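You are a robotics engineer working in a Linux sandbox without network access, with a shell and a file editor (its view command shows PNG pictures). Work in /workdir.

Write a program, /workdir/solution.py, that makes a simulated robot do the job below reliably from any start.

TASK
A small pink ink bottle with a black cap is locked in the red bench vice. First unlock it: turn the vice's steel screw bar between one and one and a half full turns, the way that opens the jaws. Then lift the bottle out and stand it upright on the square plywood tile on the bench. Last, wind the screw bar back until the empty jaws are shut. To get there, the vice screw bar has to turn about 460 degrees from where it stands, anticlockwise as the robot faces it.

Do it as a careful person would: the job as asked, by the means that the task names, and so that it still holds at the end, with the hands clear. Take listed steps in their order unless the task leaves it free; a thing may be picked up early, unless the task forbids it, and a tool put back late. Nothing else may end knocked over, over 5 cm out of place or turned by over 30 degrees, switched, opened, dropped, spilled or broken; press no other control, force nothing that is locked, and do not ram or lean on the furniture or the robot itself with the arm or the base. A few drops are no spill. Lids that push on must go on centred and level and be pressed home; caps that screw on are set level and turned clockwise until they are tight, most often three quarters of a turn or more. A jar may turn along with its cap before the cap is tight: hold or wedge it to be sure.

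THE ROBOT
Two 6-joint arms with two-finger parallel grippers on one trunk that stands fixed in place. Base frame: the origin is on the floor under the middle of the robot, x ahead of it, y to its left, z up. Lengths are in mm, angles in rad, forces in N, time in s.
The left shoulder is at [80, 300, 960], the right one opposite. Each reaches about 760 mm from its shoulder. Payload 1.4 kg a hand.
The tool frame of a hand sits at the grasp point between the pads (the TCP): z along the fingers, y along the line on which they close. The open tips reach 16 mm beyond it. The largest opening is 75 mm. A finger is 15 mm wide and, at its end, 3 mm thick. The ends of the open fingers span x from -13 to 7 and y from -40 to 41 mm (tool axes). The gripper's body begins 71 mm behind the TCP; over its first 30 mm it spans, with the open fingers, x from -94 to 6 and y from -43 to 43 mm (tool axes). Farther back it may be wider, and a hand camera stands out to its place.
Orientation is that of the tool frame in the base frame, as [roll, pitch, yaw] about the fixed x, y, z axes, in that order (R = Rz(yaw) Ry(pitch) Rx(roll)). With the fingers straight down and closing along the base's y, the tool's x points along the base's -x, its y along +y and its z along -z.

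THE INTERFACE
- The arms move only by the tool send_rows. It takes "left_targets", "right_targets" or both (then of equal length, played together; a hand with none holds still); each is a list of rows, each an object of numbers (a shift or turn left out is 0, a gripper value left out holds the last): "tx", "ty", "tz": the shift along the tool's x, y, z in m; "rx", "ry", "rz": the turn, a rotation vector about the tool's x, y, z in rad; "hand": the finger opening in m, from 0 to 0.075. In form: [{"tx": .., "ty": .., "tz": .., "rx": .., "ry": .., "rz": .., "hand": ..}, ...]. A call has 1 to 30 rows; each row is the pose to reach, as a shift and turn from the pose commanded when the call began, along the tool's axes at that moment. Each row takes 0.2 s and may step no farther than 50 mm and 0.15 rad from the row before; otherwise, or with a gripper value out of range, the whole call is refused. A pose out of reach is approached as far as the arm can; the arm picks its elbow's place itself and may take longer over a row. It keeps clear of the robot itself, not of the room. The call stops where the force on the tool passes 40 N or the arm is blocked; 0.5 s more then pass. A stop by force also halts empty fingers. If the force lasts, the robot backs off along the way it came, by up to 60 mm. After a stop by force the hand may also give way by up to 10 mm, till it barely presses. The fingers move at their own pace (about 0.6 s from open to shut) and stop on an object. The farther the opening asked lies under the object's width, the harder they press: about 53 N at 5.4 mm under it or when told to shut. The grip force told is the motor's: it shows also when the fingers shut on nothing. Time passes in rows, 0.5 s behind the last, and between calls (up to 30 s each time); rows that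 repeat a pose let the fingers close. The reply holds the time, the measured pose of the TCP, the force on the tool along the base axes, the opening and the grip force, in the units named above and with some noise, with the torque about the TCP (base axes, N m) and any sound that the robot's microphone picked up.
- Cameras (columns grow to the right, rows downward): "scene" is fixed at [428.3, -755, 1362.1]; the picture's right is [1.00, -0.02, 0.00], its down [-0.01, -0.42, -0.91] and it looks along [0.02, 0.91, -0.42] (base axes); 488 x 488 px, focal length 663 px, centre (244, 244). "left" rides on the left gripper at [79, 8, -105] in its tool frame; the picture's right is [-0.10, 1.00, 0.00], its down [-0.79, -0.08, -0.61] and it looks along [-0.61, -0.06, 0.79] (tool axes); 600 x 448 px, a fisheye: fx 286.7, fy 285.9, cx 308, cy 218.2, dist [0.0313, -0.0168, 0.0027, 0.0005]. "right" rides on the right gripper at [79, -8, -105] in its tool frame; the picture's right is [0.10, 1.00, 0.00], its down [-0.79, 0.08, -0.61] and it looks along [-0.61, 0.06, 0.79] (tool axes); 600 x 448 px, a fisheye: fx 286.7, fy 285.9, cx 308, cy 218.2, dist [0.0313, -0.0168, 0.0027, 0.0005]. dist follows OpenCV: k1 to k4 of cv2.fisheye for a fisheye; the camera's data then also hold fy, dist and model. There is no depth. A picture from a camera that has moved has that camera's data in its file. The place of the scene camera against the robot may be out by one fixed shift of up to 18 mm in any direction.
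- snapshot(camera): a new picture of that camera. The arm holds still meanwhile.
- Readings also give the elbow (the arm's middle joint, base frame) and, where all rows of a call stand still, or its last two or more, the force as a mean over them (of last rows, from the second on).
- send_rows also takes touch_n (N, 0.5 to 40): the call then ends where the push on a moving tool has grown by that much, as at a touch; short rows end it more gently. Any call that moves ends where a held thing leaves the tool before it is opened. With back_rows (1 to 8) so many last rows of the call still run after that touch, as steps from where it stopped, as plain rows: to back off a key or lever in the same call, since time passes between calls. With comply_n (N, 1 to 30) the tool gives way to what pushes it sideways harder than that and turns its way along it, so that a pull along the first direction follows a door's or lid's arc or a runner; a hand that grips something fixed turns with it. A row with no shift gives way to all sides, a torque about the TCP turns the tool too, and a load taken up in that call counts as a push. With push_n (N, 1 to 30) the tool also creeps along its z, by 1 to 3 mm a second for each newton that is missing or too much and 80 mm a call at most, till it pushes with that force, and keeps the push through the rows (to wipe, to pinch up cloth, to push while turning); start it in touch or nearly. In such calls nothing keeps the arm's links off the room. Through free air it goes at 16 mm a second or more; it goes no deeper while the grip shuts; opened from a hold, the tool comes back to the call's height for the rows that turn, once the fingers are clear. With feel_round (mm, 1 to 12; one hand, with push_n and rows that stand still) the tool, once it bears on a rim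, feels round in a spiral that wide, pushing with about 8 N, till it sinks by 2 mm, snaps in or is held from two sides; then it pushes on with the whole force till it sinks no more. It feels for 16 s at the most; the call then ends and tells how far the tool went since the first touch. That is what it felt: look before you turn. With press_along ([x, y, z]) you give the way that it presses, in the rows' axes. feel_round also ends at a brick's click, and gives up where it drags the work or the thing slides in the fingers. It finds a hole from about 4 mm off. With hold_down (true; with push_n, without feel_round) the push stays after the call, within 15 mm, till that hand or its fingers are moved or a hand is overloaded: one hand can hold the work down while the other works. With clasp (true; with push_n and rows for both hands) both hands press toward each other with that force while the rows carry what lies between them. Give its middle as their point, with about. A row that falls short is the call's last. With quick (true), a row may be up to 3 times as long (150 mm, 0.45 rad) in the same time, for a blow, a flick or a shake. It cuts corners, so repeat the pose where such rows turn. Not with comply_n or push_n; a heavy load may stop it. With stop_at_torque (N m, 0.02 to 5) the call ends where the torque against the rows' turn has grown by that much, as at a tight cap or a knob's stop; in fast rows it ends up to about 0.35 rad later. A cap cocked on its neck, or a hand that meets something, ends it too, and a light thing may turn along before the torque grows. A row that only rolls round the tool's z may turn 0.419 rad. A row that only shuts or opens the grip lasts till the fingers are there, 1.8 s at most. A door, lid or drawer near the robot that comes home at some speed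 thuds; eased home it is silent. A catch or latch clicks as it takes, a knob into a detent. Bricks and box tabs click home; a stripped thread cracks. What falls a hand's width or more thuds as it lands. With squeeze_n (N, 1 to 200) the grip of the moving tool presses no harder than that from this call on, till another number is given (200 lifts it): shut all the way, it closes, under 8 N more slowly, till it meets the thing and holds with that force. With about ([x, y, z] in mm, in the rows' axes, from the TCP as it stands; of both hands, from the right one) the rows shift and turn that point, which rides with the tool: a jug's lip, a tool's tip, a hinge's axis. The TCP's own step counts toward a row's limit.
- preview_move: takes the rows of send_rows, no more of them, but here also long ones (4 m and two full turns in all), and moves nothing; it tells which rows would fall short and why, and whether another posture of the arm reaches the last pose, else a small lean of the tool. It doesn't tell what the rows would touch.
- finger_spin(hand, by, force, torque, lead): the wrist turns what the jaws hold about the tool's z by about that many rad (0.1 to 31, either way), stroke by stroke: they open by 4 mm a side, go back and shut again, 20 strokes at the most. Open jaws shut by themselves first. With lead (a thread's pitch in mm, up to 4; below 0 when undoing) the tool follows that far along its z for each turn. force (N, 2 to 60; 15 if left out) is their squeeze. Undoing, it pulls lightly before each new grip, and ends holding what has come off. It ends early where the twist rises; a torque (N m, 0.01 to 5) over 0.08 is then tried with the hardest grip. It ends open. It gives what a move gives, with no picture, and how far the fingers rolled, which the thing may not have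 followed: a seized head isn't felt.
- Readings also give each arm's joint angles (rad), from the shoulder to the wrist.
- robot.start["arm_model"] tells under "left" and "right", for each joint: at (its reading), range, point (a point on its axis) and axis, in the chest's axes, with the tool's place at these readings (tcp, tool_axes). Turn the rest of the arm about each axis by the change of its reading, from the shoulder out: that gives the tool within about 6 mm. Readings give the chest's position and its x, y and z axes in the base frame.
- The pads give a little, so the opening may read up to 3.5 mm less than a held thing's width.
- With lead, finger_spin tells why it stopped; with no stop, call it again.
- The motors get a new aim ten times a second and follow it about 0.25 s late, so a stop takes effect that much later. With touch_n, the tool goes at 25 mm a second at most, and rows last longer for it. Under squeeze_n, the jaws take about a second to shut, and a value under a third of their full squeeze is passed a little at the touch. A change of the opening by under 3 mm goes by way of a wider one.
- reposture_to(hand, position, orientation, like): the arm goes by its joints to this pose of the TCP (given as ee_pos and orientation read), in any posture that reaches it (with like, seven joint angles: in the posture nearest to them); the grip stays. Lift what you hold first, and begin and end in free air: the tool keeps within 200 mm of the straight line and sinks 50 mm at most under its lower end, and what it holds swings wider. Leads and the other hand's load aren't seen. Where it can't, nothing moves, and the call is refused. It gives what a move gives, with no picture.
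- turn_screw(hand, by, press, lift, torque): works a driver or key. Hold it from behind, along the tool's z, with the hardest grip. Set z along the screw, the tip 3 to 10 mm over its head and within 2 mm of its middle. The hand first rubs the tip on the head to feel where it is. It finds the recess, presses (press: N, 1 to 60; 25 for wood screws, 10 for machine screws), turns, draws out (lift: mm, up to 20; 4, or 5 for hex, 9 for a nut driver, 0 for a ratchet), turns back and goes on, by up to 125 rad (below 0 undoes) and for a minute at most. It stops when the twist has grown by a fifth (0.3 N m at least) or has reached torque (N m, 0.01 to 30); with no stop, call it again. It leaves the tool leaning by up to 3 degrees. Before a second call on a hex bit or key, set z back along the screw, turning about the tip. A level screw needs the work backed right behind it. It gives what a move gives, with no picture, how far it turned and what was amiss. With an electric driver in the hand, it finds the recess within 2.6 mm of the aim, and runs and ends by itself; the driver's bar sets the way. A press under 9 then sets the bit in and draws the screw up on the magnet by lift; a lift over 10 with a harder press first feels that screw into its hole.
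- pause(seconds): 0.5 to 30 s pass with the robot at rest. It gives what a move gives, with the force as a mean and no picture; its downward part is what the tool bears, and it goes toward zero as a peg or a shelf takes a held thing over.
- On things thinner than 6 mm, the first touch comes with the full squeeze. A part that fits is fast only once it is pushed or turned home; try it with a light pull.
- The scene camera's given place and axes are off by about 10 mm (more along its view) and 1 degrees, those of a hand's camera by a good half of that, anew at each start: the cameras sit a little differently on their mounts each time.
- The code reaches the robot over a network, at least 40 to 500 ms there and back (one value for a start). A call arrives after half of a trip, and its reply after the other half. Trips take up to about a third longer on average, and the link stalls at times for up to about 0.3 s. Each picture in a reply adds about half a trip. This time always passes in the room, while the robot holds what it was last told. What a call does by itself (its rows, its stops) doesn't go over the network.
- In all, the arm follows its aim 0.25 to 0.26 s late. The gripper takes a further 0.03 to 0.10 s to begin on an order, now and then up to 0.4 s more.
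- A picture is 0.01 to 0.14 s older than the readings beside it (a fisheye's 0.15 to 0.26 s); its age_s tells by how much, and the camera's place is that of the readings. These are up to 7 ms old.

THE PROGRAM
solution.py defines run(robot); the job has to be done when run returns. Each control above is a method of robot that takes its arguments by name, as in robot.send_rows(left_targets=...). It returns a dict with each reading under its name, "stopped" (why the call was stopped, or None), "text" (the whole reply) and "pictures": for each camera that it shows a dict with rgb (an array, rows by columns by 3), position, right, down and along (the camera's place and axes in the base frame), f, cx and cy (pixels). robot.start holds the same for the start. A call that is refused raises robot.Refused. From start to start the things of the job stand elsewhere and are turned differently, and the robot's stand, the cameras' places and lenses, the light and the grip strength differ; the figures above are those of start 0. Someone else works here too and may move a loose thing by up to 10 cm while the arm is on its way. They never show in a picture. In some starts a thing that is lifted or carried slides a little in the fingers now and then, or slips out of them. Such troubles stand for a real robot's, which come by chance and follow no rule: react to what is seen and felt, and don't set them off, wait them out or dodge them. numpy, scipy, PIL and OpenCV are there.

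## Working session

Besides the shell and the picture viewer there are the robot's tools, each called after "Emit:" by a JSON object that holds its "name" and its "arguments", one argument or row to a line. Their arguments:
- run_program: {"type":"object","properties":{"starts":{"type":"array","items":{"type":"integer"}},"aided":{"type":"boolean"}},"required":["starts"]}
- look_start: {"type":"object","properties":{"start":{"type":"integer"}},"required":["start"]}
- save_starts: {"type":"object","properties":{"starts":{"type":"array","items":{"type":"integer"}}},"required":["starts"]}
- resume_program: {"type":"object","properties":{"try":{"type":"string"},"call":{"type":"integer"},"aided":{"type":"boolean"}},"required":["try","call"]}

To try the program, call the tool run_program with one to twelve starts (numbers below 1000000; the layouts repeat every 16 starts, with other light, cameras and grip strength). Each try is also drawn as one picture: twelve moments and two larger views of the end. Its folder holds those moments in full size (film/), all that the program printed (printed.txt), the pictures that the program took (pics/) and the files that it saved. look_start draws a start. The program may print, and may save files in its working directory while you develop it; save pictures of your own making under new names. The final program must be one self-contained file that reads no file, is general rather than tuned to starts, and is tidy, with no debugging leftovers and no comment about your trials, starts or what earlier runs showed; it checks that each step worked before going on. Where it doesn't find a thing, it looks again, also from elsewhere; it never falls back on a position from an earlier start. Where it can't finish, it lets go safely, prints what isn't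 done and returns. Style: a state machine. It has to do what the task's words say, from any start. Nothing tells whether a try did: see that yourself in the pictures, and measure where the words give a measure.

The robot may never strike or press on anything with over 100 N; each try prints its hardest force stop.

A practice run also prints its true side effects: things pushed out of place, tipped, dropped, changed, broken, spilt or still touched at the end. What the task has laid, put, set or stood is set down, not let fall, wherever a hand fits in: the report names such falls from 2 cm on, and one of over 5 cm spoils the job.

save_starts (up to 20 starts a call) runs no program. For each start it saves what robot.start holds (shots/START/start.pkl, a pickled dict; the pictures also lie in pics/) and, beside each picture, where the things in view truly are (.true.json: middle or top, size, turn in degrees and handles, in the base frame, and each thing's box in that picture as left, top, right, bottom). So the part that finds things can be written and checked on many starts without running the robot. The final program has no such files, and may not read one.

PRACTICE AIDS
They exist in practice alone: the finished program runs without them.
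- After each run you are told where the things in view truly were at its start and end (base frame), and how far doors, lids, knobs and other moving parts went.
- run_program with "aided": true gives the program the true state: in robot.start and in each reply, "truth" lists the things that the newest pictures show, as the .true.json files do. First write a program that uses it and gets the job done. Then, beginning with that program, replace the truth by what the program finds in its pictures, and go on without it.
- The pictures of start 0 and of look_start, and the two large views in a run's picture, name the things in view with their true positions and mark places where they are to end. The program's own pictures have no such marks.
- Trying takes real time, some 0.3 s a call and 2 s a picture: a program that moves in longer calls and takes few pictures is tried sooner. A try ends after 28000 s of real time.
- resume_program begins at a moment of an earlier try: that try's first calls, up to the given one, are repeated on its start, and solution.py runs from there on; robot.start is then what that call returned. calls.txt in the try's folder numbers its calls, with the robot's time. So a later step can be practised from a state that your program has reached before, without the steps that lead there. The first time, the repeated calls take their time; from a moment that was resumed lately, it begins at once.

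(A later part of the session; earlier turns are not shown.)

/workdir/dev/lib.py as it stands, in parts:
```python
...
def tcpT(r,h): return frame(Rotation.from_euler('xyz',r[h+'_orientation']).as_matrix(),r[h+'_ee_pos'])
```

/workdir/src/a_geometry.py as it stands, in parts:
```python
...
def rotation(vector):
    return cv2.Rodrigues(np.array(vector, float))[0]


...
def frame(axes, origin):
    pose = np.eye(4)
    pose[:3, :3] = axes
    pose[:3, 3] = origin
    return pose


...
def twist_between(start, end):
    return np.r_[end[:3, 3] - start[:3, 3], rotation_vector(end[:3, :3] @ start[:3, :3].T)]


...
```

```bash
cd /workdir && cat src/z_job.py
```

```text
# ---------------------------------------------------------------- the job

UNLOCK_TURN = 460 * DEG
STROKE_END = 92 * DEG       # the hand's roll at which a stroke ends
HUB_OPENING = 55.0


class Job:
    """The state machine. Each state is a method that returns the next state."""

    def __init__(self, robot):
        self.robot = robot
        self.errors = ArmErrors()
        self.arms = [Arm(robot, side, self.errors) for side in ("left", "right")]
        self.arm = None         # the arm that is out; the other one is parked
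        self.winder = None      # the arm that turns the bar
        self.bench = None
        self.relay = None       # a spot where the bottle changes hands, if it has to
        self.undone = ["unlock the vice", "stand the bottle on the tile", "shut the vice"]

    def run(self):
        state, visits = self.find_vice, Counter()
        patience = {self.unlock: 12, self.shut: 45}
        try:
            self.calibrate_cameras()
            while state:
                visits[state] += 1
                if visits[state] > patience.get(state, 8):
                    raise Trouble(f"too many attempts at {state.__name__}")
                state = state()
        except (Trouble, self.robot.Refused) as trouble:
            print(f"Stopped: {trouble}. Not done: {'; '.join(self.undone)}.")
            self.let_go()
        self.use(None)

    # ------------------------------------------------------------ what the states share

    def use(self, arm):
        """Make that arm the one that is out."""
        if self.arm not in (arm, None):
            self.travel(self.arm.stance(np.sign(self.arm.chain.foot[1]) * 20 * DEG))
        self.arm = arm

    def nearest_arms(self, point):
        return sorted(self.arms, key=lambda arm: arm.distance(point))

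    def travel(self, goal):
        for pose in self.bench.route(self.arm, goal) if self.bench else [goal]:
            self.arm.swing(pose)

    def calibrate_cameras(self):
        """Park both arms, and find how each camera sits from its view of the fingers."""
        for arm in self.arms:
            arm.move(arm.stance(arm.bearing(arm.pose[:3, 3])), step=30, opening=Arm.WIDE)
            views, mount = [arm.picture()], None
            for yaw in (20, 40, 30):
                arm.swing(arm.stance(np.sign(arm.chain.foot[1]) * yaw * DEG))
                views.append(arm.picture())
                mount = find_mount(views, Arm.WIDE)
                if mount is not None:
                    arm.mount = mount
                    break

    def register(self, view, gap_spread=0.3):
        """Correct a view's pose by the vice in it; gives the fit, or None if there is none."""
        bench, fits = self.bench, []
        for rough in (False, True):
            fits.append(fit_vice(view, bench.vice, bench.gap, bench.bar_angle, gap_spread, rough))
            if fits[-1].share > 0.8:
                break
        fit = max(fits, key=lambda each: each.matched)
        if fit.matched < 120 or fit.share < 0.6:
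            return None
        view.pose = bench.vice @ inverse(fit.pose) @ view.pose
        return fit

    def look(self):
        """A picture by the hand; where it shows the vice, it tells where the hand truly is."""
        arm, view = self.arm, self.arm.look()
        if arm.load is not None:
            view.hide(place(arm.pose @ arm.load, BOTTLE_BODY.corners), 4)
        fit = self.register(view)
        if fit:
            arm.learn(view.pose, 4 * fit.covariance[:6, :6])
            view.pose = arm.pose @ arm.mount
        return view

    def look_at(self, arm, target, height=230):
        self.use(arm)
        self.travel(Bench.vantage(arm, target, height))
        if arm.opening < Arm.WIDE - 5:
            arm.grip(Arm.WIDE)
        return self.look()

    def look_at_vice(self, arm, height=210):
        return self.look_at(arm, place(self.bench.vice, [-self.bench.gap, 0, SLIDE_TOP]), height)

    def look_from_scene(self):
        self.use(None)
        view = View(self.robot.snapshot(camera="scene")["pictures"]["scene"])
        if self.bench:
            self.register(view)
        return view

    def bench_points(self):
        """Points on both sides of the vice from whose views the bench can be searched."""
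        points = place(self.bench.vice, box_corners([110], (300, 550, 120, -250, -500), [0]))
        return [point for point in points if self.nearest_arms(point)[0].distance(point) < 850]

    def let_go(self):
        """Put down whatever is held, open the hand and draw it back."""
        arm = self.arm
        if arm is not None:
            if arm.load is not None:
                self.lower(arm.pose, 160)
            arm.grip(HUB_OPENING)
            arm.move(backed(arm.pose, 50, 15))

    # ------------------------------------------------------------ the vice

    def find_vice(self):
        def views():
            yield self.look_from_scene()
            for yaw, arm in itertools.product((0, 35 * DEG, -35 * DEG), self.arms):
                self.use(arm)
                self.travel(arm.stance(yaw))
                yield arm.look()

        fit = next(filter(None, map(find_vice, views())), None)
        if fit is None:
            raise Trouble("the vice is nowhere to be seen")
        self.bench = Bench(frame(rotation(bearing(fit.pose[:3, 0]) * UP),
                                 np.r_[fit.pose[:2, 3], BENCH_HEIGHT]))
        wrist = place(self.bench.vice, bar_middle(CLAMPED_GAP + 200))
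        self.winder = max(self.arms,
                          key=lambda arm: heading(arm.bearing(wrist)) @ self.bench.vice[:3, 0])
        return self.survey

    def survey(self):
        """See the vice from close by, and how its bar stands."""
        for height in (210, 150, 270):
            view = self.look_at_vice(self.winder, height)
            angle = find_bar_angle(view, self.bench.vice, self.bench.gap)
            if angle is not None and self.errors.knows(self.winder.chain):
                self.bench.bar_angle = wrapped(angle, np.pi)
                self.bench.turn_bar(0.0)
                self.bench.bottle = self.bench.between_jaws
                return self.unlock
        raise Trouble("the screw bar can't be made out")

    def bar_surprise(self, view):
        """How much farther the bar has turned than is thought, or None if it isn't seen."""
        angle = find_bar_angle(view, self.bench.vice, self.bench.gap)
        return None if angle is None else wrapped(angle - self.bench.bar_angle, np.pi)

    def hub_pose(self, rolls, back=0.0):
        pose = self.bench.at_hub(self.winder, rolls, back)
        if pose is None:
            raise Trouble("the screw bar is out of reach")
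        return pose

    def stroke(self, turn):
        """Grip the bar at its hub and turn it by up to half a turn; tell by how much it stuck."""
        arm, bench = self.winder, self.bench
        ahead = np.sign(turn) * 12 * DEG
        roll = ahead + wrapped(TURN / 4 - bench.bar_angle - ahead, np.pi)
        turn = np.clip(turn, roll - STROKE_END, roll + STROKE_END)

        self.use(arm)
        ready = self.hub_pose([roll, STROKE_END, -STROKE_END], 27)
        if np.linalg.norm(arm.pose[:3, 3] - ready[:3, 3]) > 25:
            self.travel(self.hub_pose([np.copysign(60 * DEG, roll)], 70))
            self.look()
            arm.move(self.hub_pose([arm.joints[5], roll], 27))
        arm.roll(roll - arm.joints[5])
        arm.move(self.hub_pose([roll], 27), opening=HUB_OPENING)
        surprise = self.bar_surprise(self.look())
        if surprise is not None and abs(surprise) > 20 * DEG:
            bench.turn_bar(surprise)
            return 0.0

        pose = self.hub_pose([roll, roll - turn])
        arm.move(pose, step=10)
        arm.settle(pose, 3)
        arm.grip(0)
        stuck = 0.0
        if abs(arm.opening - 2 * HUB_RADIUS - 2) < 6:
            done = -arm.roll(-turn, 0.35 if bench.gap > 4 else 0.15)
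            bench.turn_bar(done)
            roll, stuck = roll - done, abs(turn - done)
        arm.grip(HUB_OPENING)
        arm.move(self.hub_pose([roll, STROKE_END, -STROKE_END], 27), step=14)
        return stuck

    def check_bar(self):
        """Draw back from the hub and see how far the bar has come; gives the view."""
        self.arm.move(self.hub_pose([self.arm.joints[5]], 65))
        for height in (210, 150, 270):
            view = self.look_at_vice(self.winder, height)
            surprise = self.bar_surprise(view)
            if surprise is not None:
                self.bench.turn_bar(surprise)
                return view
        raise Trouble("the screw bar can't be made out")

    def unlock(self):
        self.stroke(UNLOCK_TURN - self.bench.turned)
        return self.unlock if UNLOCK_TURN - self.bench.turned > 12 * DEG else self.check_unlocked

    def check_unlocked(self):
        self.check_bar()
        if abs(UNLOCK_TURN - self.bench.turned) > 25 * DEG:
            return self.unlock
        self.undone.remove("unlock the vice")
        return self.find_bottle

    def shut(self):
        stuck = self.stroke(-self.bench.gap / SCREW_LEAD * TURN - 25 * DEG)
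        at_end = self.bench.gap == 0 or (stuck > 12 * DEG and self.bench.gap < 4)
        return self.check_shut if at_end else self.shut

    def check_shut(self):
        view = self.check_bar()
        self.register(view, 4)
        return None

    # ------------------------------------------------------------ the bottle

    def find_bottle(self):
        bench = self.bench

        def views():
            if bench.bottle_in_vice:
                yield self.look_at_vice(self.arm)
            yield self.look_at(self.arm, np.r_[bench.bottle[:2, 3], BENCH_HEIGHT], 280)
            yield self.look_from_scene()
            for point in self.bench_points():
                yield self.look_at(self.nearest_arms(point)[0], point, 300)
            for arm in self.arms:
                yield self.look_at_vice(arm, 280)

        for view in views():
            found = bench.see_bottle(view)
            if found.score > BOTTLE_SEEN:
                bench.bottle = found.pose
                return self.find_tile
        raise Trouble("the bottle is nowhere to be seen")

    def see_tile(self, view, around, span):
        """Note where the tile is, if the view shows it."""
        if self.arm.load is None:
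            for solid in (BOTTLE_BODY, BOTTLE_CAP):
                view.hide(place(self.bench.bottle, solid.corners), 3)
        found = self.bench.see_tile(view, around, span)
        if found.score > TILE_SEEN:
            self.bench.tile = found.pose
        return found.score > TILE_SEEN

    def find_tile(self):
        bench = self.bench

        def places():
            if bench.tile is not None:
                yield bench.tile[:3, 3]
            found = bench.see_tile(self.look_from_scene(), np.array([600, 0]), 450)
            if found.score > TILE_SEEN:
                yield found.pose[:3, 3]
            yield from self.bench_points()

        for rank, height in ((0, 270), (1, 200)):
            for point in places():
                arm = self.nearest_arms(point)[rank]
                if arm.distance(point) < 900 and self.see_tile(self.look_at(arm, point, height),
                                                               point, 220):
                    return self.plan
        raise Trouble("the tile is nowhere to be seen")

    def plan(self):
        """Choose the arm that takes the bottle, and a relay if only the other reaches the tile."""
        bench, tile = self.bench, self.bench.tile[:3, 3]
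        usual = inverse(holding(hand_axes(0, 25 * DEG), COLLAR_GRIP, 0))
        choices = []
        for giver in self.arms:
            grasp = bench.grasp(giver)
            for taker in self.arms if grasp else ():
                stand = bench.stand(taker, grasp.load if taker is giver else usual, tile)
                if stand:
                    cost = stand.cost + 10 * (taker is not giver) + taker.distance(tile) / 100
                    choices.append((cost, giver, taker))
        if not choices:
            raise Trouble("the bottle or the tile is out of reach")
        _, giver, taker = min(choices, key=lambda choice: choice[0])
        self.relay = None
        if taker is not giver:
            spots = bench.free_spots(self.look_at(giver, (tile + bench.vice[:3, 3]) / 2, 270))
            if not len(spots):
                raise Trouble("there is no room to pass the bottle from hand to hand")
            self.relay = min(spots, key=lambda spot: max(giver.distance(spot) - 25,
                                                         taker.distance(spot), 670)
                             - bench.local(spot)[0] / 4)
        elif giver is not self.arm:
            self.see_tile(self.look_at(giver, tile, 270), tile, 150)
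        self.use(giver)
        return self.pick

    def pick(self):
        """Close in on the bottle, looking again on the way, and lift it by its collar."""
        arm, bench = self.arm, self.bench
        for back in (None, 70, 35):
            if back is None:
                view = self.look_at(arm, place(bench.bottle, -30 * UP), 190)
            else:
                self.travel(backed(grasp.pose, back, 15))
                view = self.look()
            found = bench.see_bottle(view)
            if found.score > BOTTLE_SEEN:
                bench.bottle = found.pose
            elif back is None or not bench.bottle_in_vice:
                return self.find_bottle
            grasp = bench.grasp(arm)
            if grasp is None:
                return self.plan
        arm.move(backed(grasp.pose, 25, 10), opening=34)
        arm.settle(backed(grasp.pose, 25, 10))
        arm.move(backed(grasp.pose, 2, 3), step=8)
        arm.settle(grasp.pose)
        arm.grip(0)
        if abs(arm.opening - 2 * COLLAR_RADIUS) > 4:
            arm.grip(40)
            arm.move(backed(grasp.pose, 60, 20))
            return self.find_bottle
        arm.load = grasp.load
        arm.move(grasp.lifted, step=12)
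        arm.settle(grasp.lifted, 5)
        return self.carry

    def still_held(self):
        """See how the bottle sits in the fingers; if it is gone, draw the open hand away."""
        arm = self.arm
        guess = arm.pose @ arm.load
        freedoms = np.kron(np.diag([5, 6 * DEG]), guess[:3, :3].T)[:5]
        guesses = [shifted(guess, -slip * guess[:3, 2]) for slip in (0, 8, 16)]
        found = fit_bottle(arm.look(), guesses, freedoms)
        self.bench.bottle = guess
        if arm.opening < 4:
            arm.load = None
            arm.move(backed(arm.pose, 60, 30), opening=Arm.WIDE)
        elif found.score > BOTTLE_SEEN:
            arm.load = inverse(arm.pose) @ found.pose
        return arm.load is not None

    def stand_pose(self):
        spot = self.bench.tile[:3, 3] if self.relay is None else self.relay
        stand = self.bench.stand(self.arm, self.arm.load, spot)
        if stand is None:
            raise Trouble("the tile is out of reach")
        return stand.pose

    def carry(self):
        """Bring the bottle over where it is to stand, coming down as soon as there is room."""
        arm, bench = self.arm, self.bench
        if not self.still_held():
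            return self.find_bottle
        hover = bench.within_reach(arm, shifted(self.stand_pose(), CARRY_HEIGHT * UP))
        high, low = bench.way_down(arm, hover)
        if not (arm.swing(high, step=20) and arm.move(low)):
            return self.carry
        self.look()
        if not arm.move(hover):
            return self.carry
        return self.set_down

    def lower(self, pose, depth):
        """Sink from a pose until the load bears on something; tell whether it does."""
        arm = self.arm
        for sunk in np.arange(0, depth, 5.0):
            arm.settle(shifted(pose, -sunk * UP))
            held_up = arm.pose[2, 3] - pose[2, 3] + sunk
            if sunk and held_up > 5:
                arm.settle(shifted(pose, (held_up - sunk - 1) * UP))
                return True
        return False

    def set_down(self):
        arm = self.arm
        if not self.still_held():
            return self.find_bottle
        self.look()
        above = shifted(self.stand_pose(), 10 * UP)
        arm.move(self.bench.within_reach(arm, above), step=8)
        if not self.lower(above, 40):
            return self.carry
        self.bench.bottle = arm.pose @ arm.load
        arm.grip(45)
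        arm.load = None
        arm.move(backed(arm.pose, 60, 15), step=12)
        return self.check_placed

    def check_placed(self):
        bench = self.bench
        view = self.look_at(self.arm, np.r_[bench.bottle[:2, 3], BENCH_HEIGHT + 20])
        found = bench.see_bottle(view)
        if found.score < BOTTLE_SEEN:
            return self.find_bottle
        bench.bottle = found.pose
        if not self.see_tile(view, bench.tile[:3, 3], 150):
            return self.find_tile
        off = np.abs(place(inverse(bench.tile), bench.bottle[:3, 3])[:2]).max()
        if not bench.bottle_stands or off > TILE_SIDE / 2 - BOTTLE_RADIUS:
            return self.plan
        return self.shut


def run(robot):
    Job(robot).run()
```

```bash
cd /workdir && ls dev runs runs/007_start9 && cat dev/lib.py dev/data.py dev/sheet.py dev/b1.py dev/s1.py
```

```text
dev:
P.pkl
b0.py
b1.py
build.sh
calib.py
cam.py
data.py
err1.py
err2.py
err3.py
fing.py
fing2.py
kin.py
lib.py
list.py
m0.png
m12.png
m18.png
m6.png
mounts.pkl
noshut.py
old_job1.py
old_job2.py
p1.py
p2.py
probe_head.py
r1.py
r2.py
s1.py
sheet.py
t1.py
ts.py
vm.py
wrap.py
z.png
z1.py
zoom.py

runs:
003_start0
004_start0
004_start17
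004_start3
004_start4
004_start5
004_start8
005_start1
005_start9
006_start1
006_start9
007_start1
007_start5
007_start9

runs/007_start9:
calls.txt
film
film.png
log.pkl
pics
printed.txt
solution.py
import glob
exec(''.join(open(f).read() for f in sorted(glob.glob('/workdir/src/[a-y]_*.py'))))
np.set_printoptions(suppress=True,linewidth=200,precision=1)
import pickle,json,time
def truth(s):
    th={}
    for c in ['scene','left','right']:
        for t in json.load(open(f'/workdir/shots/{s%16}/pics/000_{c}.true.json'))['things']: th.setdefault(t['name'],t)
    b=th['settled ink bottle'];R=rotation([0,0,np.radians(b['yaw'])])
    return frame(R,np.array([*b['centre'][:2],900])+R@[19.5,0,0]),th
def tcpT(r,h): return frame(Rotation.from_euler('xyz',r[h+'_orientation']).as_matrix(),r[h+'_ee_pos'])
import pickle,numpy as np
def shots(run):
    L=pickle.load(open(f'/workdir/runs/{run}/log.pkl','rb'));last=L[0][2];out=[]
    for i,(n,k,r) in enumerate(L):
        if 'left_ee_pos' in r: last=r
        if n=='snapshot':
            for c,p in r['pictures'].items(): out.append((i,c,p,last))
    return L[0][2],out
import pickle,sys,cv2,numpy as np
def pics(run):
    L=pickle.load(open(f'/workdir/runs/{run}/log.pkl','rb'))
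    return [(i,c,p) for i,(n,k,r) in enumerate(L) if n=='snapshot' for c,p in r['pictures'].items()]
def grid(ims,cols):
    h=max(i.shape[0] for i in ims);w=max(i.shape[1] for i in ims)
    G=np.zeros((h*((len(ims)-1)//cols+1),w*cols,3),np.uint8)
    for k,i in enumerate(ims): G[h*(k//cols):h*(k//cols)+i.shape[0],w*(k%cols):w*(k%cols)+i.shape[1]]=i
    return G
if __name__=='__main__':
    ims=[]
    sel=list(map(int,sys.argv[2:]))
    for i,c,p in pics(sys.argv[1]):
        if c=='scene' or (sel and i not in sel): continue
        im=p['rgb'][::-1,::-1,::-1].copy(); cv2.putText(im,f'{i}{c[0]}',(5,25),0,0.8,(0,255,0),2); ims.append(im)
    cv2.imwrite('z.png',grid(ims,3))
from lib import *
from data import shots
from sheet import grid
def draw(v,pose,Z=4):
    c=v.project(place(pose,[0,0,-20])); R=int(np.linalg.norm(v.project(place(pose,[0,0,-20])+65*v.pose[:3,0])-c)); Z=250/R
    M=np.array([[-Z,0,250+Z*c[0]],[0,-Z,250+Z*c[1]]]); im=cv2.warpAffine(np.clip(v.rgb*1.3,0,255).astype(np.uint8)[...,::-1].copy(),M,(500,500))
    ax=pose[:3,2]; s=unit(np.cross(ax,v.pose[:3,3]-pose[:3,3])); f=np.cross(s,ax)
    P=[]
    for h in np.arange(0,95.1,2):
        r=np.interp(h,*BOTTLE_PROFILE.T)
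        for a in (np.linspace(-90,90,15) if h in(0,LABEL_FOOT,LABEL_TOP,CAP_FOOT) else(-90,90)): P.append(pose[:3,3]+(h-68)*ax+r*(np.sin(a*DEG)*s+np.cos(a*DEG)*f))
    for p in v.project(np.array(P)): cv2.circle(im,tuple((M@[*p,1]).round().astype(int).tolist()),1,(0,255,0),-1)
    return im
if __name__=='__main__':
  st,S=shots('005_start1'); h='left'
  nom=inverse(tcpT(st,h))@View(st['pictures'][h]).pose
  vs=[View(p) for i,c,p,l in S if i in(2,4)]
  for v in vs: v.pose=nom
  mount=find_mount(vs,75); ims=[]
  for i,c,p,l in S:
    if i in (56,58,60,62,71,76,79,42):
        v=View(p); T=v.pose@inverse(nom); v.pose=T@mount; t=time.time()
        if i in(76,79): f=fit_bottle(v,[frame(np.eye(3),[610,438,977])],np.diag([15,15,10,1,1,1])[:3])
        elif i==42: f=fit_bottle(v,[frame(np.eye(3),[634,69,1030])],np.diag([10,10,5,1,1,1])[:3],-14)
        else: f=fit_bottle(v,[frame(np.eye(3),place(T,[0,0,4]))],np.diag([5,5,8,.1,.1,1])[:5])
        B=inverse(T)@f.pose
        print(i,round(f.score,2),f.pose[:3,3],'tool',B[:3,3],'pitch',np.arctan2(-B[2,2],-B[0,2])/DEG,'roll',B[1,2]/DEG,time.time()-t); ims.append(draw(v,f.pose))
  cv2.imwrite('z.png',grid(ims,4))
from lib import *
import sys
L=pickle.load(open(f'/workdir/runs/{sys.argv[1]}/log.pkl','rb')); h=sys.argv[2]
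c=Chain(L[0][2],h); cmd=tcpT(L[0][2],h)
for i,(n,k,r) in enumerate(L):
    if n=='send_rows' and h+'_targets' in k:
        row=k[h+'_targets'][-1]
        cmd=cmd@frame(rotation([row['rx'],row['ry'],row['rz']]),np.array([row['tx'],row['ty'],row['tz']])*1000)
        T=tcpT(r,h); q=np.array(r[h+'_joint angles'])[c.used]; J=c.forward(q)[1]
        e=twist_between(cmd,T)
        if int(sys.argv[3])<=i<=int(sys.argv[4]): print(i,len(k[h+'_targets']),'cmd',cmd[:3,3],'read',T[:3,3],'err',e[:3],'dq',(np.linalg.solve(J,e)*1000).round(),'q',(q*1000).round())
        if r['stopped'] or any('out of reach' in a for a in r): cmd=T
```

```bash
cd /workdir && export OMP_NUM_THREADS=1 && python3 - <<'E'
import pickle
log=pickle.load(open('runs/007_start9/log.pkl','rb'))
import glob
seen=set()
for f in sorted(glob.glob('runs/*/log.pkl')):
    log=pickle.load(open(f,'rb'))
    for i,(n,k,r) in enumerate(log):
        if any('out of reach' in a for a in r) or r.get('stopped'):
            t=[l for l in r['text'].split('\n') if not l.startswith(('left_','right_','chest','time'))]
            print(f,i,len(list(k.values())[0]),t)
log=pickle.load(open('runs/007_start9/log.pkl','rb'))
print(log[20][2]['text'])
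print(log[0][2]['truth'])
E
```

```text
runs/003_start0/log.pkl 17 4 ["right hand out of reach, approached as far as the arm can: row 3 (row 3: the arm can't take that pose from this posture; short by 6.0 mm and 0.0 rad)", "right joints allow a turn about the tool's z of: [2.094, -2.094]"]
runs/003_start0/log.pkl 25 6 ['left hand out of reach, approached as far as the arm can: row 6 (row 6: joint 4 at its end (1 is at the shoulder); short by 27.0 mm and 0.0 rad)', "left joints allow a turn about the tool's z of: [2.094, -2.094]"]
runs/004_start0/log.pkl 94 30 ['right hand out of reach, approached as far as the arm can: row 6 (row 6: joint 6 at its end (1 is at the shoulder); short by 2.0 mm and 0.14 rad)', "right joints allow a turn about the tool's z of: [0.0, -4.189]"]
runs/004_start0/log.pkl 104 18 ['right hand out of reach, approached as far as the arm can: row 1 (row 1: joint 6 at its end (1 is at the shoulder); short by 4.0 mm and 0.087 rad)', "right joints allow a turn about the tool's z of: [0.0, -4.189]"]
runs/004_start0/log.pkl 108 4 ['right hand out of reach, approached as far as the arm can: row 3 (row 3: the arm is stretched; short by 16.0 mm and 0.052 rad)', "right joints allow a turn about the tool's z of: [0.0, 0.0]"]
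runs/004_start0/log.pkl 112 12 ['right hand out of reach, approached as far as the arm can: row 8 (row 8: joint 6 at its end (1 is at the shoulder); short by 20.0 mm and 0.07 rad)', "right joints allow a turn about the tool's z of: [0.0, -4.363]"]
runs/004_start17/log.pkl 94 30 ['right hand out of reach, approached as far as the arm can: row 7 (row 7: joint 6 at its end (1 is at the shoulder); short by 3.0 mm and 0.07 rad)', "right joints allow a turn about the tool's z of: [0.0, -4.189]"]
runs/004_start17/log.pkl 99 4 ['right hand out of reach, approached as far as the arm can: row 1 (row 1: joint 6 at its end (1 is at the shoulder); short by 27.0 mm and 0.017 rad)', "right joints allow a turn about the tool's z of: [0.0, 0.0]"]
runs/004_start17/log.pkl 103 5 ['right hand out of reach, approached as far as the arm can: row 4 (row 4: joint 6 at its end (1 is at the shoulder); short by 30.0 mm and 0.017 rad)', "right joints allow a turn about the tool's z of: [0.0, -4.189]"]
runs/004_start17/log.pkl 104 20 ['right hand out of reach, approached as far as the arm can: row 1 (row 1: joint 6 at its end (1 is at the shoulder); short by 9.0 mm and 0.087 rad)', "right joints allow a turn about the tool's z of: [0.0, -4.189]"]
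runs/004_start17/log.pkl 108 14 ['right hand out of reach, approached as far as the arm can: row 4 (row 4: joint 6 at its end (1 is at the shoulder); short by 19.0 mm and 0.07 rad)', "right joints allow a turn about the tool's z of: [0.0, -4.189]"]
runs/004_start3/log.pkl 92 30 ['right hand out of reach, approached as far as the arm can: row 5 (row 5: joint 6 at its end (1 is at the shoulder); short by 1.0 mm and 0.052 rad)', "right joints allow a turn about the tool's z of: [0.0, -4.189]"]
runs/004_start3/log.pkl 102 18 ['right hand out of reach, approached as far as the arm can: row 1 (row 1: joint 6 at its end (1 is at the shoulder); short by 4.0 mm and 0.087 rad)', "right joints allow a turn about the tool's z of: [0.0, -4.189]"]
runs/004_start3/log.pkl 112 10 ['right hand out of reach, approached as far as the arm can: row 5 (row 5: joint 6 at its end (1 is at the shoulder); short by 7.0 mm and 0.017 rad)', "right joints allow a turn about the tool's z of: [0.0, -4.189]"]
runs/004_start4/log.pkl 94 30 ['right hand out of reach, approached as far as the arm can: row 6 (row 6: joint 6 at its end (1 is at the shoulder); short by 1.0 mm and 0.052 rad)', "right joints allow a turn about the tool's z of: [0.0, -4.189]"]
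runs/004_start4/log.pkl 97 4 ['right hand out of reach, approached as far as the arm can: row 3 (row 3: joint 6 at its end (1 is at the shoulder); short by 23.0 mm and 0.0 rad)', "right joints allow a turn about the tool's z of: [0.0, 0.0]"]
runs/004_start4/log.pkl 99 4 ['right hand out of reach, approached as far as the arm can: row 1 (row 1: joint 6 at its end (1 is at the shoulder); short by 25.0 mm and 0.0 rad)', "right joints allow a turn about the tool's z of: [0.0, 0.0]"]
runs/004_start4/log.pkl 103 5 ['right hand out of reach, approached as far as the arm can: row 3 (row 3: joint 6 at its end (1 is at the shoulder); short by 11.0 mm and 0.017 rad)', "right joints allow a turn about the tool's z of: [0.0, -4.189]"]
runs/004_start4/log.pkl 104 19 ['right hand out of reach, approached as far as the arm can: row 1 (row 1: joint 6 at its end (1 is at the shoulder); short by 11.0 mm and 0.087 rad)', "right joints allow a turn about the tool's z of: [0.0, -4.189]"]
runs/004_start4/log.pkl 106 15 ['right hand out of reach, approached as far as the arm can: row 6 (row 6: the arm is stretched; short by 16.0 mm and 0.035 rad)', "right joints allow a turn about the tool's z of: [0.0, 0.0]"]
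runs/004_start4/log.pkl 110 15 ['right hand out of reach, approached as far as the arm can: row 8 (row 8: joint 6 at its end (1 is at the shoulder); short by 29.0 mm and 0.105 rad)', "right joints allow a turn about the tool's z of: [0.0, -4.538]"]
runs/004_start5/log.pkl 84 30 ['right hand out of reach, approached as far as the arm can: row 4 (row 4: joint 6 at its end (1 is at the shoulder); short by 2.0 mm and 0.122 rad)', "right joints allow a turn about the tool's z of: [0.0, -4.189]"]
runs/004_start5/log.pkl 94 17 ['right hand out of reach, approached as far as the arm can: row 1 (row 1: joint 6 at its end (1 is at the shoulder); short by 9.0 mm and 0.087 rad)', "right joints allow a turn about the tool's z of: [0.0, -4.189]"]
runs/004_start5/log.pkl 98 10 ['right hand out of reach, approached as far as the arm can: row 4 (row 4: joint 6 at its end (1 is at the shoulder); short by 10.0 mm and 0.035 rad)', "right joints allow a turn about the tool's z of: [0.0, -4.189]"]
runs/004_start8/log.pkl 84 30 ['right hand out of reach, approached as far as the arm can: row 5 (row 5: joint 6 at its end (1 is at the shoulder); short by 1.0 mm and 0.052 rad)', "right joints allow a turn about the tool's z of: [0.0, -4.189]"]
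runs/004_start8/log.pkl 94 18 ['right hand out of reach, approached as far as the arm can: row 1 (row 1: joint 6 at its end (1 is at the shoulder); short by 4.0 mm and 0.087 rad)', "right joints allow a turn about the tool's z of: [0.0, -4.189]"]
runs/004_start8/log.pkl 100 9 ['right hand out of reach, approached as far as the arm can: row 5 (row 5: joint 6 at its end (1 is at the shoulder); short by 29.0 mm and 0.105 rad)', "right joints allow a turn about the tool's z of: [0.0, -4.189]"]
runs/005_start1/log.pkl 89 30 ["right joints allow a turn about the tool's z of: [0.524, -3.491]", 'stops so far: 1, the hardest at 40 N', 'stopped in row 3 (right hand): the force on the tool passed its limit at 40 N (the readings are from after the stop); the commanded pose is now the measured one']
runs/005_start9/log.pkl 27 8 ["right joints allow a turn about the tool's z of: [3.665, -0.349]", 'stops so far: 1, the hardest at 44 N', 'stopped in row 8 (right hand): the force on the tool passed its limit at 44 N (the readings are from after the stop); the commanded pose is now the measured one']
runs/006_start1/log.pkl 116 17 ["right joints allow a turn about the tool's z of: [2.793, -1.222]", 'stopped in row 5 (right hand): the torque grew by the amount asked; the commanded pose is now the measured one']
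runs/006_start9/log.pkl 17 6 ['right hand out of reach, approached as far as the arm can: row 3 (row 3: joint 4 at its end (1 is at the shoulder); short by 2.0 mm and 0.122 rad)', "right joints allow a turn about the tool's z of: [1.571, 0.0]"]
runs/006_start9/log.pkl 19 8 ['right hand out of reach, approached as far as the arm can: row 6 (row 6: joint 4 at its end (1 is at the shoulder); short by 2.0 mm and 0.279 rad)', "right joints allow a turn about the tool's z of: [0.0, -1.92]"]
runs/006_start9/log.pkl 42 10 ['right hand out of reach, approached as far as the arm can: row 9 (row 9: joint 3, 4 at its end (1 is at the shoulder); short by 1.0 mm and 0.192 rad)', "right joints allow a turn about the tool's z of: [0.0, -3.142]"]
runs/006_start9/log.pkl 70 11 ['right hand out of reach, approached as far as the arm can: row 5 (row 5: joint 4 at its end (1 is at the shoulder); short by 2.0 mm and 0.07 rad)', "right joints allow a turn about the tool's z of: [0.0, -1.745]"]
runs/007_start9/log.pkl 135 4 ["right hand out of reach, approached as far as the arm can: row 1 (row 1: the arm can't take that pose from this posture; short by 0.0 mm and 0.07 rad)", "right joints allow a turn about the tool's z of: [1.92, -2.094]"]
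runs/007_start9/log.pkl 176 23 ["right joints allow a turn about the tool's z of: [1.92, -2.094]", 'stops so far: 1, the hardest at 40 N', 'stopped in row 14 (right hand): the force on the tool passed its limit at 40 N (the readings are from after the stop); the commanded pose is now the measured one']
runs/007_start9/log.pkl 178 17 ["right joints allow a turn about the tool's z of: [1.92, -2.094]", 'stops so far: 2, the hardest at 40 N', 'stopped in row 7 (right hand): the force on the tool passed its limit at 40 N (the readings are from after the stop); the commanded pose is now the measured one']
runs/007_start9/log.pkl 180 17 ["right joints allow a turn about the tool's z of: [1.92, -2.094]", 'stops so far: 3, the hardest at 40 N', 'stopped in row 6 (right hand): the force on the tool passed its limit at 40 N (the readings are from after the stop); the commanded pose is now the measured one']
runs/007_start9/log.pkl 182 17 ["right joints allow a turn about the tool's z of: [1.92, -2.094]", 'stops so far: 4, the hardest at 40 N', 'stopped in row 6 (right hand): the force on the tool passed its limit at 40 N (the readings are from after the stop); the commanded pose is now the measured one']
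runs/007_start9/log.pkl 184 17 ["right joints allow a turn about the tool's z of: [1.92, -2.094]", 'stops so far: 5, the hardest at 40 N', 'stopped in row 5 (right hand): the force on the tool passed its limit at 40 N (the readings are from after the stop); the commanded pose is now the measured one']
runs/007_start9/log.pkl 186 17 ["right joints allow a turn about the tool's z of: [1.92, -2.094]", 'stops so far: 6, the hardest at 40 N', 'stopped in row 6 (right hand): the force on the tool passed its limit at 40 N (the readings are from after the stop); the commanded pose is now the measured one']
runs/007_start9/log.pkl 192 5 ["right joints allow a turn about the tool's z of: [1.92, -2.094]", 'stops so far: 7, the hardest at 50 N', 'stopped in row 4 (right hand): the force on the tool passed its limit at 50 N (the readings are from after the stop); the commanded pose is now the measured one']
runs/007_start9/log.pkl 193 14 ["right joints allow a turn about the tool's z of: [1.92, -2.094]", 'stops so far: 8, the hardest at 50 N', 'stopped in row 3 (right hand): the force on the tool passed its limit at 40 N (the readings are from after the stop); the commanded pose is now the measured one']
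runs/007_start9/log.pkl 194 17 ["right joints allow a turn about the tool's z of: [1.92, -2.094]", 'stops so far: 9, the hardest at 50 N', 'stopped in row 3 (right hand): the force on the tool passed its limit at 45 N (the readings are from after the stop); the commanded pose is now the measured one']
time_s: 29.6
left_ee_pos: [352.0, 405.4, 1129.0]
left_orientation: [3.141, 0.555, -2.791]
left_contact_force: [2.2, -0.1, 1.2]
left_moment: [0.02, 0.02, 0.02]
left_finger_gap: 74.9
left_grip_force: 0.1
left_joint angles: [-0.346, -0.049, 0.0, 1.306, 1.33, 1.574, 0.005]
left_elbow: [65.7, 301.4, 1222.9]
right_ee_pos: [438.2, -301.5, 962.7]
right_orientation: [1.635, -0.075, 1.548]
right_contact_force: [-2.2, -0.5, 2.4]
right_moment: [-0.04, -0.01, 0.04]
right_finger_gap: 54.9
right_grip_force: 0.1
right_joint angles: [-0.197, 0.211, 0.0, 2.904, -1.48, 1.393, 1.635]
right_elbow: [136.2, -314.5, 1220.6]
right joints allow a turn about the tool's z of: [0.175, -3.491]
chest position: [-0.0, -0.2, 960.1]
chest axes: [[1.0, 0.0, 0.0], [0.0, 1.0, 0.0], [0.0, 0.0, 1.0]]
[{'name': 'vice screw bar', 'centre': [462.0, -300.0, 946.0], 'handles': [[460.0, -300.0, 946.0]], 'moves': 'turns', 'axis': [-1.0, 0.0, 0.0], 'pivot': [478.0, -300.0, 946.0], 'now': 2340.0, 'shut_open': [0.0, 200.0]}, {'name': 'settled ink bottle', 'centre': [553.0, -300.0, 1010.0], 'size': [38.0, 38.0, 95.0], 'yaw': 0.0, 'tilt': 0, 'foot_top_z': [962.0, 1057.0]}, {'name': 'plywood tile', 'centre': [706.0, -117.0, 904.0], 'size': [90.0, 90.0, 9.0], 'yaw': -31.0, 'tilt': 0, 'foot_top_z': [900.0, 909.0]}, {'name': 'vice jaw', 'centre': [537.0, -300.0, 970.0], 'moves': 'slides', 'axis': [-1.0, 0.0, 0.0], 'now': 39.0, 'shut_open': [0.0, 80.0]}, {'name': 'new ball bearing', 'centre': [716.0, 182.0, 906.0], 'size': [42.0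, 42.0, 12.0], 'yaw': -90.0, 'tilt': 0, 'foot_top_z': [900.0, 912.0]}]
```

```bash
cd /workdir/dev && export OMP_NUM_THREADS=1 && cat > s2.py <<'E'
from lib import *
def M(row): return frame(rotation([row.get('rx',0),row.get('ry',0),row.get('rz',0)]),np.array([row.get('tx',0),row.get('ty',0),row.get('tz',0)])*1000)
for run in ['003_start0','006_start9','007_start9','004_start0']:
  L=pickle.load(open(f'/workdir/runs/{run}/log.pkl','rb'))
  for h in ('left','right'):
    cmd=tcpT(L[0][2],h); show=0
    for i,(n,k,r) in enumerate(L):
        if n=='send_rows' and h+'_targets' in k:
            cmd=cmd@M(k[h+'_targets'][-1]); T=tcpT(r,h)
            oor=[v for a,v in r.items() if 'out of reach' in a]
            if oor: show=3
            if show: print(run,h,i,len(k[h+'_targets']),(twist_between(cmd,T)*[1,1,1,1000,1000,1000]).round(),oor,r['stopped']); show-=1
            if r['stopped']: cmd=T
        elif n=='reposture_to' and k['hand']==h:
            cmd=frame(Rotation.from_euler('xyz',k['orientation']).as_matrix(),k['position']); print(run,i,'reposture',(twist_between(cmd,tcpT(r,h))*[1,1,1,1000,1000,1000]).round()); show=1
E
python3 s2.py
```

```text
003_start0 left 25 6 [ -0.  -1. -26.  -0.  -2.   0.] ['row 6 (row 6: joint 4 at its end (1 is at the shoulder); short by 27.0 mm and 0.0 rad)'] None
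003_start0 left 26 9 [ -3.   1. -31.   2.  15.   2.] [] None
003_start0 left 28 9 [  2.   3. -21.  -3. -10.  11.] [] None
003_start0 4 reposture [ 1. -1. -0. -3.  0. -3.]
003_start0 right 7 6 [ 1. -1. -1. -1.  4. -4.] [] None
003_start0 right 17 4 [-12.   0. -21.  -1. -25.   0.] ["row 3 (row 3: the arm can't take that pose from this posture; short by 6.0 mm and 0.0 rad)"] None
003_start0 right 19 8 [-11.  -2. -27.   0.  -4.  -5.] [] None
003_start0 right 21 10 [-14.  -1. -30.   2.   3.  -0.] [] None
006_start9 right 17 6 [ -1.   0.   2. 756. -19.  26.] ['row 3 (row 3: joint 4 at its end (1 is at the shoulder); short by 2.0 mm and 0.122 rad)'] None
006_start9 right 19 8 [  2.   0.   7. 133.   3.   6.] ['row 6 (row 6: joint 4 at its end (1 is at the shoulder); short by 2.0 mm and 0.279 rad)'] None
006_start9 right 20 7 [  1.   1.   7. 131.   3.   0.] [] None
006_start9 right 22 4 [ -1.   0.   6. 130.   6.   6.] [] None
006_start9 right 42 10 [  1.   2.   9. -65.  20.  15.] ['row 9 (row 9: joint 3, 4 at its end (1 is at the shoulder); short by 1.0 mm and 0.192 rad)'] None
006_start9 right 43 4 [ -2.   2.   5. -70.  30.  17.] [] None
006_start9 right 45 4 [ -2.   1.  10. -74.  16.  19.] [] None
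006_start9 right 70 11 [    0.     1.     3. -1149.    78.   -50.] ['row 5 (row 5: joint 4 at its end (1 is at the shoulder); short by 2.0 mm and 0.07 rad)'] None
006_start9 right 72 5 [    0.     2.     5. -1118.    76.   -48.] [] None
006_start9 right 73 3 [    2.     0.    11. -1107.    68.   -59.] [] None
007_start9 right 135 4 [  7.   1.  22.  17. -69.  -1.] ["row 1 (row 1: the arm can't take that pose from this posture; short by 0.0 mm and 0.07 rad)"] None
007_start9 right 136 7 [ -2.  -0. -12.  10. -47.   0.] [] None
007_start9 right 137 9 [ -6.  -1. -19.  13. -53.   4.] [] None
004_start0 right 94 30 [    1.    -2.     0. -2312.    -0.  1062.] ['row 6 (row 6: joint 6 at its end (1 is at the shoulder); short by 2.0 mm and 0.14 rad)'] None
004_start0 right 95 4 [   40.   -32.    89. -2303.     4.  1065.] [] None
004_start0 right 97 4 [   96.    45.   212. -2311.    -8.  1057.] [] None
004_start0 right 104 18 [   10.    -4.   -55.  1467.  -457. -1555.] ['row 1 (row 1: joint 6 at its end (1 is at the shoulder); short by 4.0 mm and 0.087 rad)'] None
004_start0 right 105 8 [  148.  -253.   150.  1477.  -458. -1556.] [] None
004_start0 right 106 12 [   57.  -710.   203.  1476.  -456. -1538.] [] None
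004_start0 right 108 4 [   94.  -731.   231.  1460.  -358. -1550.] ['row 3 (row 3: the arm is stretched; short by 16.0 mm and 0.052 rad)'] None
004_start0 right 110 2 [   67.  -739.   210.  1465.  -371. -1545.] [] None
004_start0 right 111 11 [  119.  -268.   158.  1472.  -412. -1522.] [] None
004_start0 right 112 12 [   -4.   154.   -18.  1287.  -674. -1153.] ['row 8 (row 8: joint 6 at its end (1 is at the shoulder); short by 20.0 mm and 0.07 rad)'] None
```

```bash
cd /workdir && grep -v '^ *$' runs/007_start1/printed.txt | sed -n '1,140p' | cut -c1-190
```

```text
  [2l] ('bottle', [638.0, 73.0, 1010.0], 0) ('d tile', [619.0, 448.0, 904.0], 0)
  [4l] ('bottle', [638.0, 73.0, 1010.0], 0) ('d tile', [619.0, 448.0, 904.0], 0)
  [6r] ('bottle', [638.0, 73.0, 1010.0], 0) ('d tile', [619.0, 448.0, 904.0], 0)
  [8r] ('bottle', [638.0, 73.0, 1010.0], 0) ('d tile', [619.0, 448.0, 904.0], 0)
== find_vice t 11.9 cpu 1 None None
  [9s] ('bottle', [638.0, 73.0, 1010.0], 0) ('d tile', [619.0, 448.0, 904.0], 0)
      fit_vice 317 0.81 gap 39.3 [ 54.2  13.1 -10.8   0.1   0.3   3.6]
      fit_vice 306 0.79 gap 38.7 [-93.2  42.9 -10.7   0.2   0.6  -7.7]
      fit_vice 203 0.49 gap 38.6 [-36.6   1.6 -62.5   4.5   4.5  -5.5]
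      fit_vice 162 0.42 gap 39.4 [52.4 44.2  3.9 -1.8 -3.2  6. ]
== survey t 11.9 cpu 3 ('turned', 0) None
  [11r] ('bottle', [638.0, 73.0, 1010.0], 0) ('d tile', [619.0, 448.0, 904.0], 0)
      fit_vice 82 0.25 gap 39.0 [-16.4  11.1 -14.7  -2.   -1.5   0.5]
      fit_vice 287 0.82 gap 39.0 [ 12.5 -16.7   3.   -2.    1.2  -2.1]
== unlock t 19.0 cpu 3 ('turned', 0) right
  [15r] ('bottle', [638.0, 73.0, 1010.0], 0) ('d tile', [619.0, 448.0, 904.0], 0)
      fit_vice 335 0.83 gap 39.0 [1.9 4.5 0.6 0.6 1.  0.4]
  [19r] ('bottle', [638.0, 73.0, 1010.0], 0) ('d tile', [619.0, 448.0, 904.0], 0)
      fit_vice 271 0.8 gap 39.0 [ 0.4 -1.5 -2.2  0.  -0.   0.4]
      bar_surprise -9
      settle [-0.1 -0.3 -2.   0.1  0.1  0.2] z 944.0
      grip 29.1 ([581.3, -18.4, 945.6], 'yaw', 44, 'pitch', -0.3)
      roll -179 -179 29.5 [-0.04, 0.09, -0.04]
== unlock t 46.5 cpu 4 ('turned', 179) right
  [28r] ('bottle', [636.0, 71.0, 1010.0], 0) ('d tile', [619.0, 448.0, 904.0], 0)
      fit_vice 273 0.8 gap 42.0 [ 0.7 -0.8  0.6 -0.2  0.1  0.2]
      bar_surprise -7
      settle [-0.2 -0.3 -1.1  0.   0.2 -0.2] z 944.9
      grip 29.2 ([578.6, -20.7, 945.7], 'yaw', 44, 'pitch', -0.1)
      roll -180 -180 29.2 [0.12, 0.28, 0.28]
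== unlock t 64.4 cpu 4 ('turned', 359) right
  [37r] ('bottle', [634.0, 69.0, 1010.0], 0) ('d tile', [619.0, 448.0, 904.0], 0)
      fit_vice 283 0.86 gap 45.0 [ 0.4 -0.2  0.1 -0.1  0.1  0.1]
      bar_surprise -6
      settle [ 0.  -0.3 -0.7 -0.   0.1  0.2] z 945.3
      grip 29.2 ([577.0, -23.0, 945.9], 'yaw', 44, 'pitch', 0.0)
      roll -101 -100 29.2 [0.07, 0.22, -0.15]
== check_unlocked t 81.5 cpu 4 ('turned', 459) right
  [49r] ('bottle', [633.0, 67.0, 1010.0], 0) ('d tile', [619.0, 448.0, 904.0], 0)
      fit_vice 347 0.86 gap 46.7 [-1.   1.9 -0.3 -0.1 -0.   0.1]
      bar_surprise -1
== find_bottle t 93.5 cpu 5 ('turned', 458) right
  [51r] ('bottle', [633.0, 67.0, 1010.0], 0) ('d tile', [619.0, 448.0, 904.0], 0)
      fit_vice 323 0.86 gap 46.7 [ 0.3 -0.8  0.2 -0.   0.   0.3]
      see_bottle 0.5 ([651.2, 47.4, 1031.4], 'yaw', 0, 'pitch', -90.0)
== find_tile t 95.8 cpu 5 ('turned', 458) right
  [53s] ('bottle', [633.0, 67.0, 1010.0], 0) ('d tile', [619.0, 448.0, 904.0], 0)
      fit_vice 354 0.81 gap 46.7 [  8.9   2.1 -10.1  -0.    0.6   0.3]
      find_tile 0.52 [512. 606. 909.]
  [55l] ('bottle', [633.0, 67.0, 1010.0], 0) ('d tile', [619.0, 448.0, 904.0], 0)
      fit_vice 395 0.97 gap 46.7 [ 3.3  5.7 -6.3 -1.6 -0.9 -0.8]
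      find_tile 0.83 [632. 430. 909.]
== plan t 103.8 cpu 6 ('turned', 458) left
      grasp left ([648.6, 48.5, 1036.0], 'yaw', -23, 'pitch', 25.0)
      stand left (([628.9, 429.5, 981.6], 'yaw', 13, 'pitch', 25.0), 0, 0.0)
      stand right None
      grasp right None
== pick t 103.8 cpu 8 ('turned', 458) left
  [57l] ('bottle', [633.0, 67.0, 1010.0], 0) ('d tile', [619.0, 448.0, 904.0], 0)
      fit_vice 408 0.91 gap 46.9 [ 3.1  0.7 -2.5  0.5 -0.2 -0.3]
      see_bottle 0.72 ([649.6, 45.5, 1030.7], 'yaw', 0, 'pitch', -90.0)
      grasp left ([647.1, 46.6, 1035.3], 'yaw', -23, 'pitch', 25.0)
  [59l] ('bottle', [633.0, 67.0, 1010.0], 0) ('d tile', [619.0, 448.0, 904.0], 0)
      fit_vice 235 0.85 gap 46.6 [ 1.5 -3.8 -0.5  0.4  0.2 -0.1]
      see_bottle 0.39 ([652.2, 44.2, 1029.5], 'yaw', 0, 'pitch', -90.0)
      grasp left ([649.6, 45.4, 1034.1], 'yaw', -23, 'pitch', 25.0)
  [61l] ('bottle', [633.0, 67.0, 1010.0], 0) ('d tile', [619.0, 448.0, 904.0], 0)
      fit_vice 206 0.74 gap 46.6 [ 0.7  0.2  0.5  0.4  0.2 -0.3]
      fit_vice 208 0.75 gap 46.6 [ 0.7  0.2  0.5  0.4  0.2 -0.3]
      see_bottle 0.22 ([657.2, 36.8, 1029.8], 'yaw', 0, 'pitch', -90.0)
      grasp left ([649.6, 45.4, 1034.1], 'yaw', -23, 'pitch', 25.0)
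      settle [ 1.5  0.2  0.9 -0.3 -0.3  0. ] z 1055.6
      settle [ 0.2 -0.3  1.3 -0.2 -0.2 -0. ] z 1035.5
      grip 19.6 ([650.3, 44.7, 1035.4], 'yaw', -24, 'pitch', 24.7)
      settle [-1.7  0.6 -2.3  0.2  0.6 -0. ] z 1112.5
== carry t 129.6 cpu 10 ('turned', 458) left
  [69l] ('bottle', [632.0, 70.0, 1087.0], 1) ('d tile', [619.0, 448.0, 904.0], 0)
      still_held 19.6 ([5.8, -0.4, 0.4], 'pitch', 29, 'roll', 1)
      stand left (([634.1, 430.9, 982.3], 'yaw', 13, 'pitch', 29.3), 0, 0.0)
  [72l] ('bottle', [616.0, 258.0, 979.0], 6) ('d tile', [619.0, 448.0, 904.0], 0)
      fit_vice 231 0.79 gap 46.6 [-0.3  0.4  1.3  0.   0.6 -0.1]
      fit_vice 231 0.79 gap 46.6 [-0.3  0.4  1.3  0.   0.6 -0.1]
== set_down t 140.6 cpu 10 ('turned', 458) left
  [74l] ('bottle', [608.0, 446.0, 985.0], 5) ('d tile', [619.0, 448.0, 904.0], 0)
      still_held 19.6 ([5.4, -0.3, 1.0], 'pitch', 30, 'roll', 1)
  [75l] ('bottle', [608.0, 446.0, 985.0], 5) ('d tile', [619.0, 448.0, 904.0], 0)
      fit_vice 71 0.93 gap 46.6 [ 9.5 -6.3 -8.3 -2.   0.4 -0.4]
      stand left (([633.4, 430.6, 982.2], 'yaw', 13, 'pitch', 30.2), 0, 0.0)
      settle [ 0.6  1.3 -0.6  0.2 -0.1 -0. ] z 991.6
      settle [ 0.2 -0.4  1.1  0.1 -0.2  0.1] z 988.3
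      settle [ 0.2  0.5  0.3  0.  -0.   0.1] z 982.5
      settle [ 3.5  0.3  4.6  0.3 -1.2 -0.1] z 981.8
      settle [ 3.8  0.8  8.2  0.4 -1.6 -0. ] z 980.4
      settle [ 0.9  0.5  2.6  0.1 -0.4  0. ] z 982.0
== check_placed t 169.5 cpu 11 ('turned', 458) left
  [94l] ('bottle', [607.0, 449.0, 956.0], 0) ('d tile', [618.0, 448.0, 904.0], 0)
      fit_vice 342 0.93 gap 46.7 [-2.3  2.4 -1.9 -0.5 -0.6 -0.1]
      see_bottle 0.61 ([632.2, 431.7, 974.8], 'yaw', 0, 'pitch', -90.0)
      find_tile 0.88 [635. 428. 909.]
== shut t 174.6 cpu 12 ('turned', 458) left
  [97r] ('bottle', [607.0, 449.0, 956.0], 0) ('d tile', [618.0, 448.0, 904.0], 0)
      fit_vice 378 0.83 gap 46.6 [ 1.3 -2.6  0.1 -0.2 -0.1  0.4]
  [101r] ('bottle', [607.0, 449.0, 956.0], 0) ('d tile', [618.0, 448.0, 904.0], 0)
      fit_vice 197 0.45 gap 46.6 [-3.5  0.8  2.3 -0.5  0.7 -0.3]
      fit_vice 197 0.45 gap 46.6 [-17.6  -5.8  23.8  -4.7   5.4  -1.6]
      bar_surprise 1
      settle [ 0.3 -0.2 -2.2  0.1  0.2 -0.1] z 943.8
      grip 29.1 ([574.4, -23.9, 942.4], 'yaw', 45, 'pitch', 0.4)
      roll 102 101 29.1 [0.35, -0.36, -0.18]
== shut t 202.6 cpu 12 ('turned', 357) right
  [110r] ('bottle', [607.0, 449.0, 956.0], 0) ('d tile', [618.0, 448.0, 904.0], 0)
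      fit_vice 278 0.86 gap 45.0 [ 0.4 -0.2  1.1 -0.5  0.2  0.1]
      bar_surprise 1
      settle [ 0.5 -0.7 -1.2 -0.2  0.1  0.1] z 944.8
      grip 29.1 ([577.1, -22.5, 947.0], 'yaw', 44, 'pitch', -0.4)
      roll 181 181 29.1 [0.04, -0.05, -0.26]
== shut t 220.6 cpu 12 ('turned', 176) right
  [119r] ('bottle', [607.0, 449.0, 956.0], 0) ('d tile', [618.0, 448.0, 904.0], 0)
      fit_vice 274 0.85 gap 42.0 [ 0.2 -0.3 -0.3 -0.  -0.   0.1]
      bar_surprise 0
      settle [ 0.1  0.2 -1.7 -0.1  0.  -0.1] z 944.3
      grip 29.2 ([578.8, -20.7, 946.8], 'yaw', 44, 'pitch', -0.4)
      roll 180 180 29.2 [-0.55, 0.39, 0.06]
== shut t 238.4 cpu 13 ('turned', -4) right
  [128r] ('bottle', [607.0, 449.0, 956.0], 0) ('d tile', [618.0, 448.0, 904.0], 0)
      fit_vice 271 0.86 gap 39.0 [ 0.2 -0.1  0.5 -0.1  0.   0. ]
      bar_surprise 0
      settle [ 0.5 -0.2 -2.2 -0.1  0.2 -0.1] z 943.8
      grip 29.2 ([581.0, -18.6, 947.9], 'yaw', 44, 'pitch', -0.5)
      roll 180 179 29.1 [0.35, -0.5, -0.12]
== shut t 257.8 cpu 13 ('turned', -184) right
  [138r] ('bottle', [607.0, 449.0, 956.0], 0) ('d tile', [618.0, 448.0, 904.0], 0)
      fit_vice 278 0.85 gap 36.0 [ 0.3 -0.1  0.1 -0.1  0.   0. ]
      bar_surprise 0
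      settle [ 0.5  0.3 -0.9  0.1 -0.1  0.1] z 945.1
      grip 29.1 ([583.4, -16.7, 947.3], 'yaw', 44, 'pitch', -0.5)
      roll 181 181 29.1 [0.31, -0.16, -0.35]
== shut t 275.9 cpu 13 ('turned', -364) right
  [147r] ('bottle', [607.0, 449.0, 956.0], 0) ('d tile', [618.0, 448.0, 904.0], 0)
      fit_vice 282 0.85 gap 33.0 [ 0.2 -0.4  0.  -0.1  0.   0. ]
```

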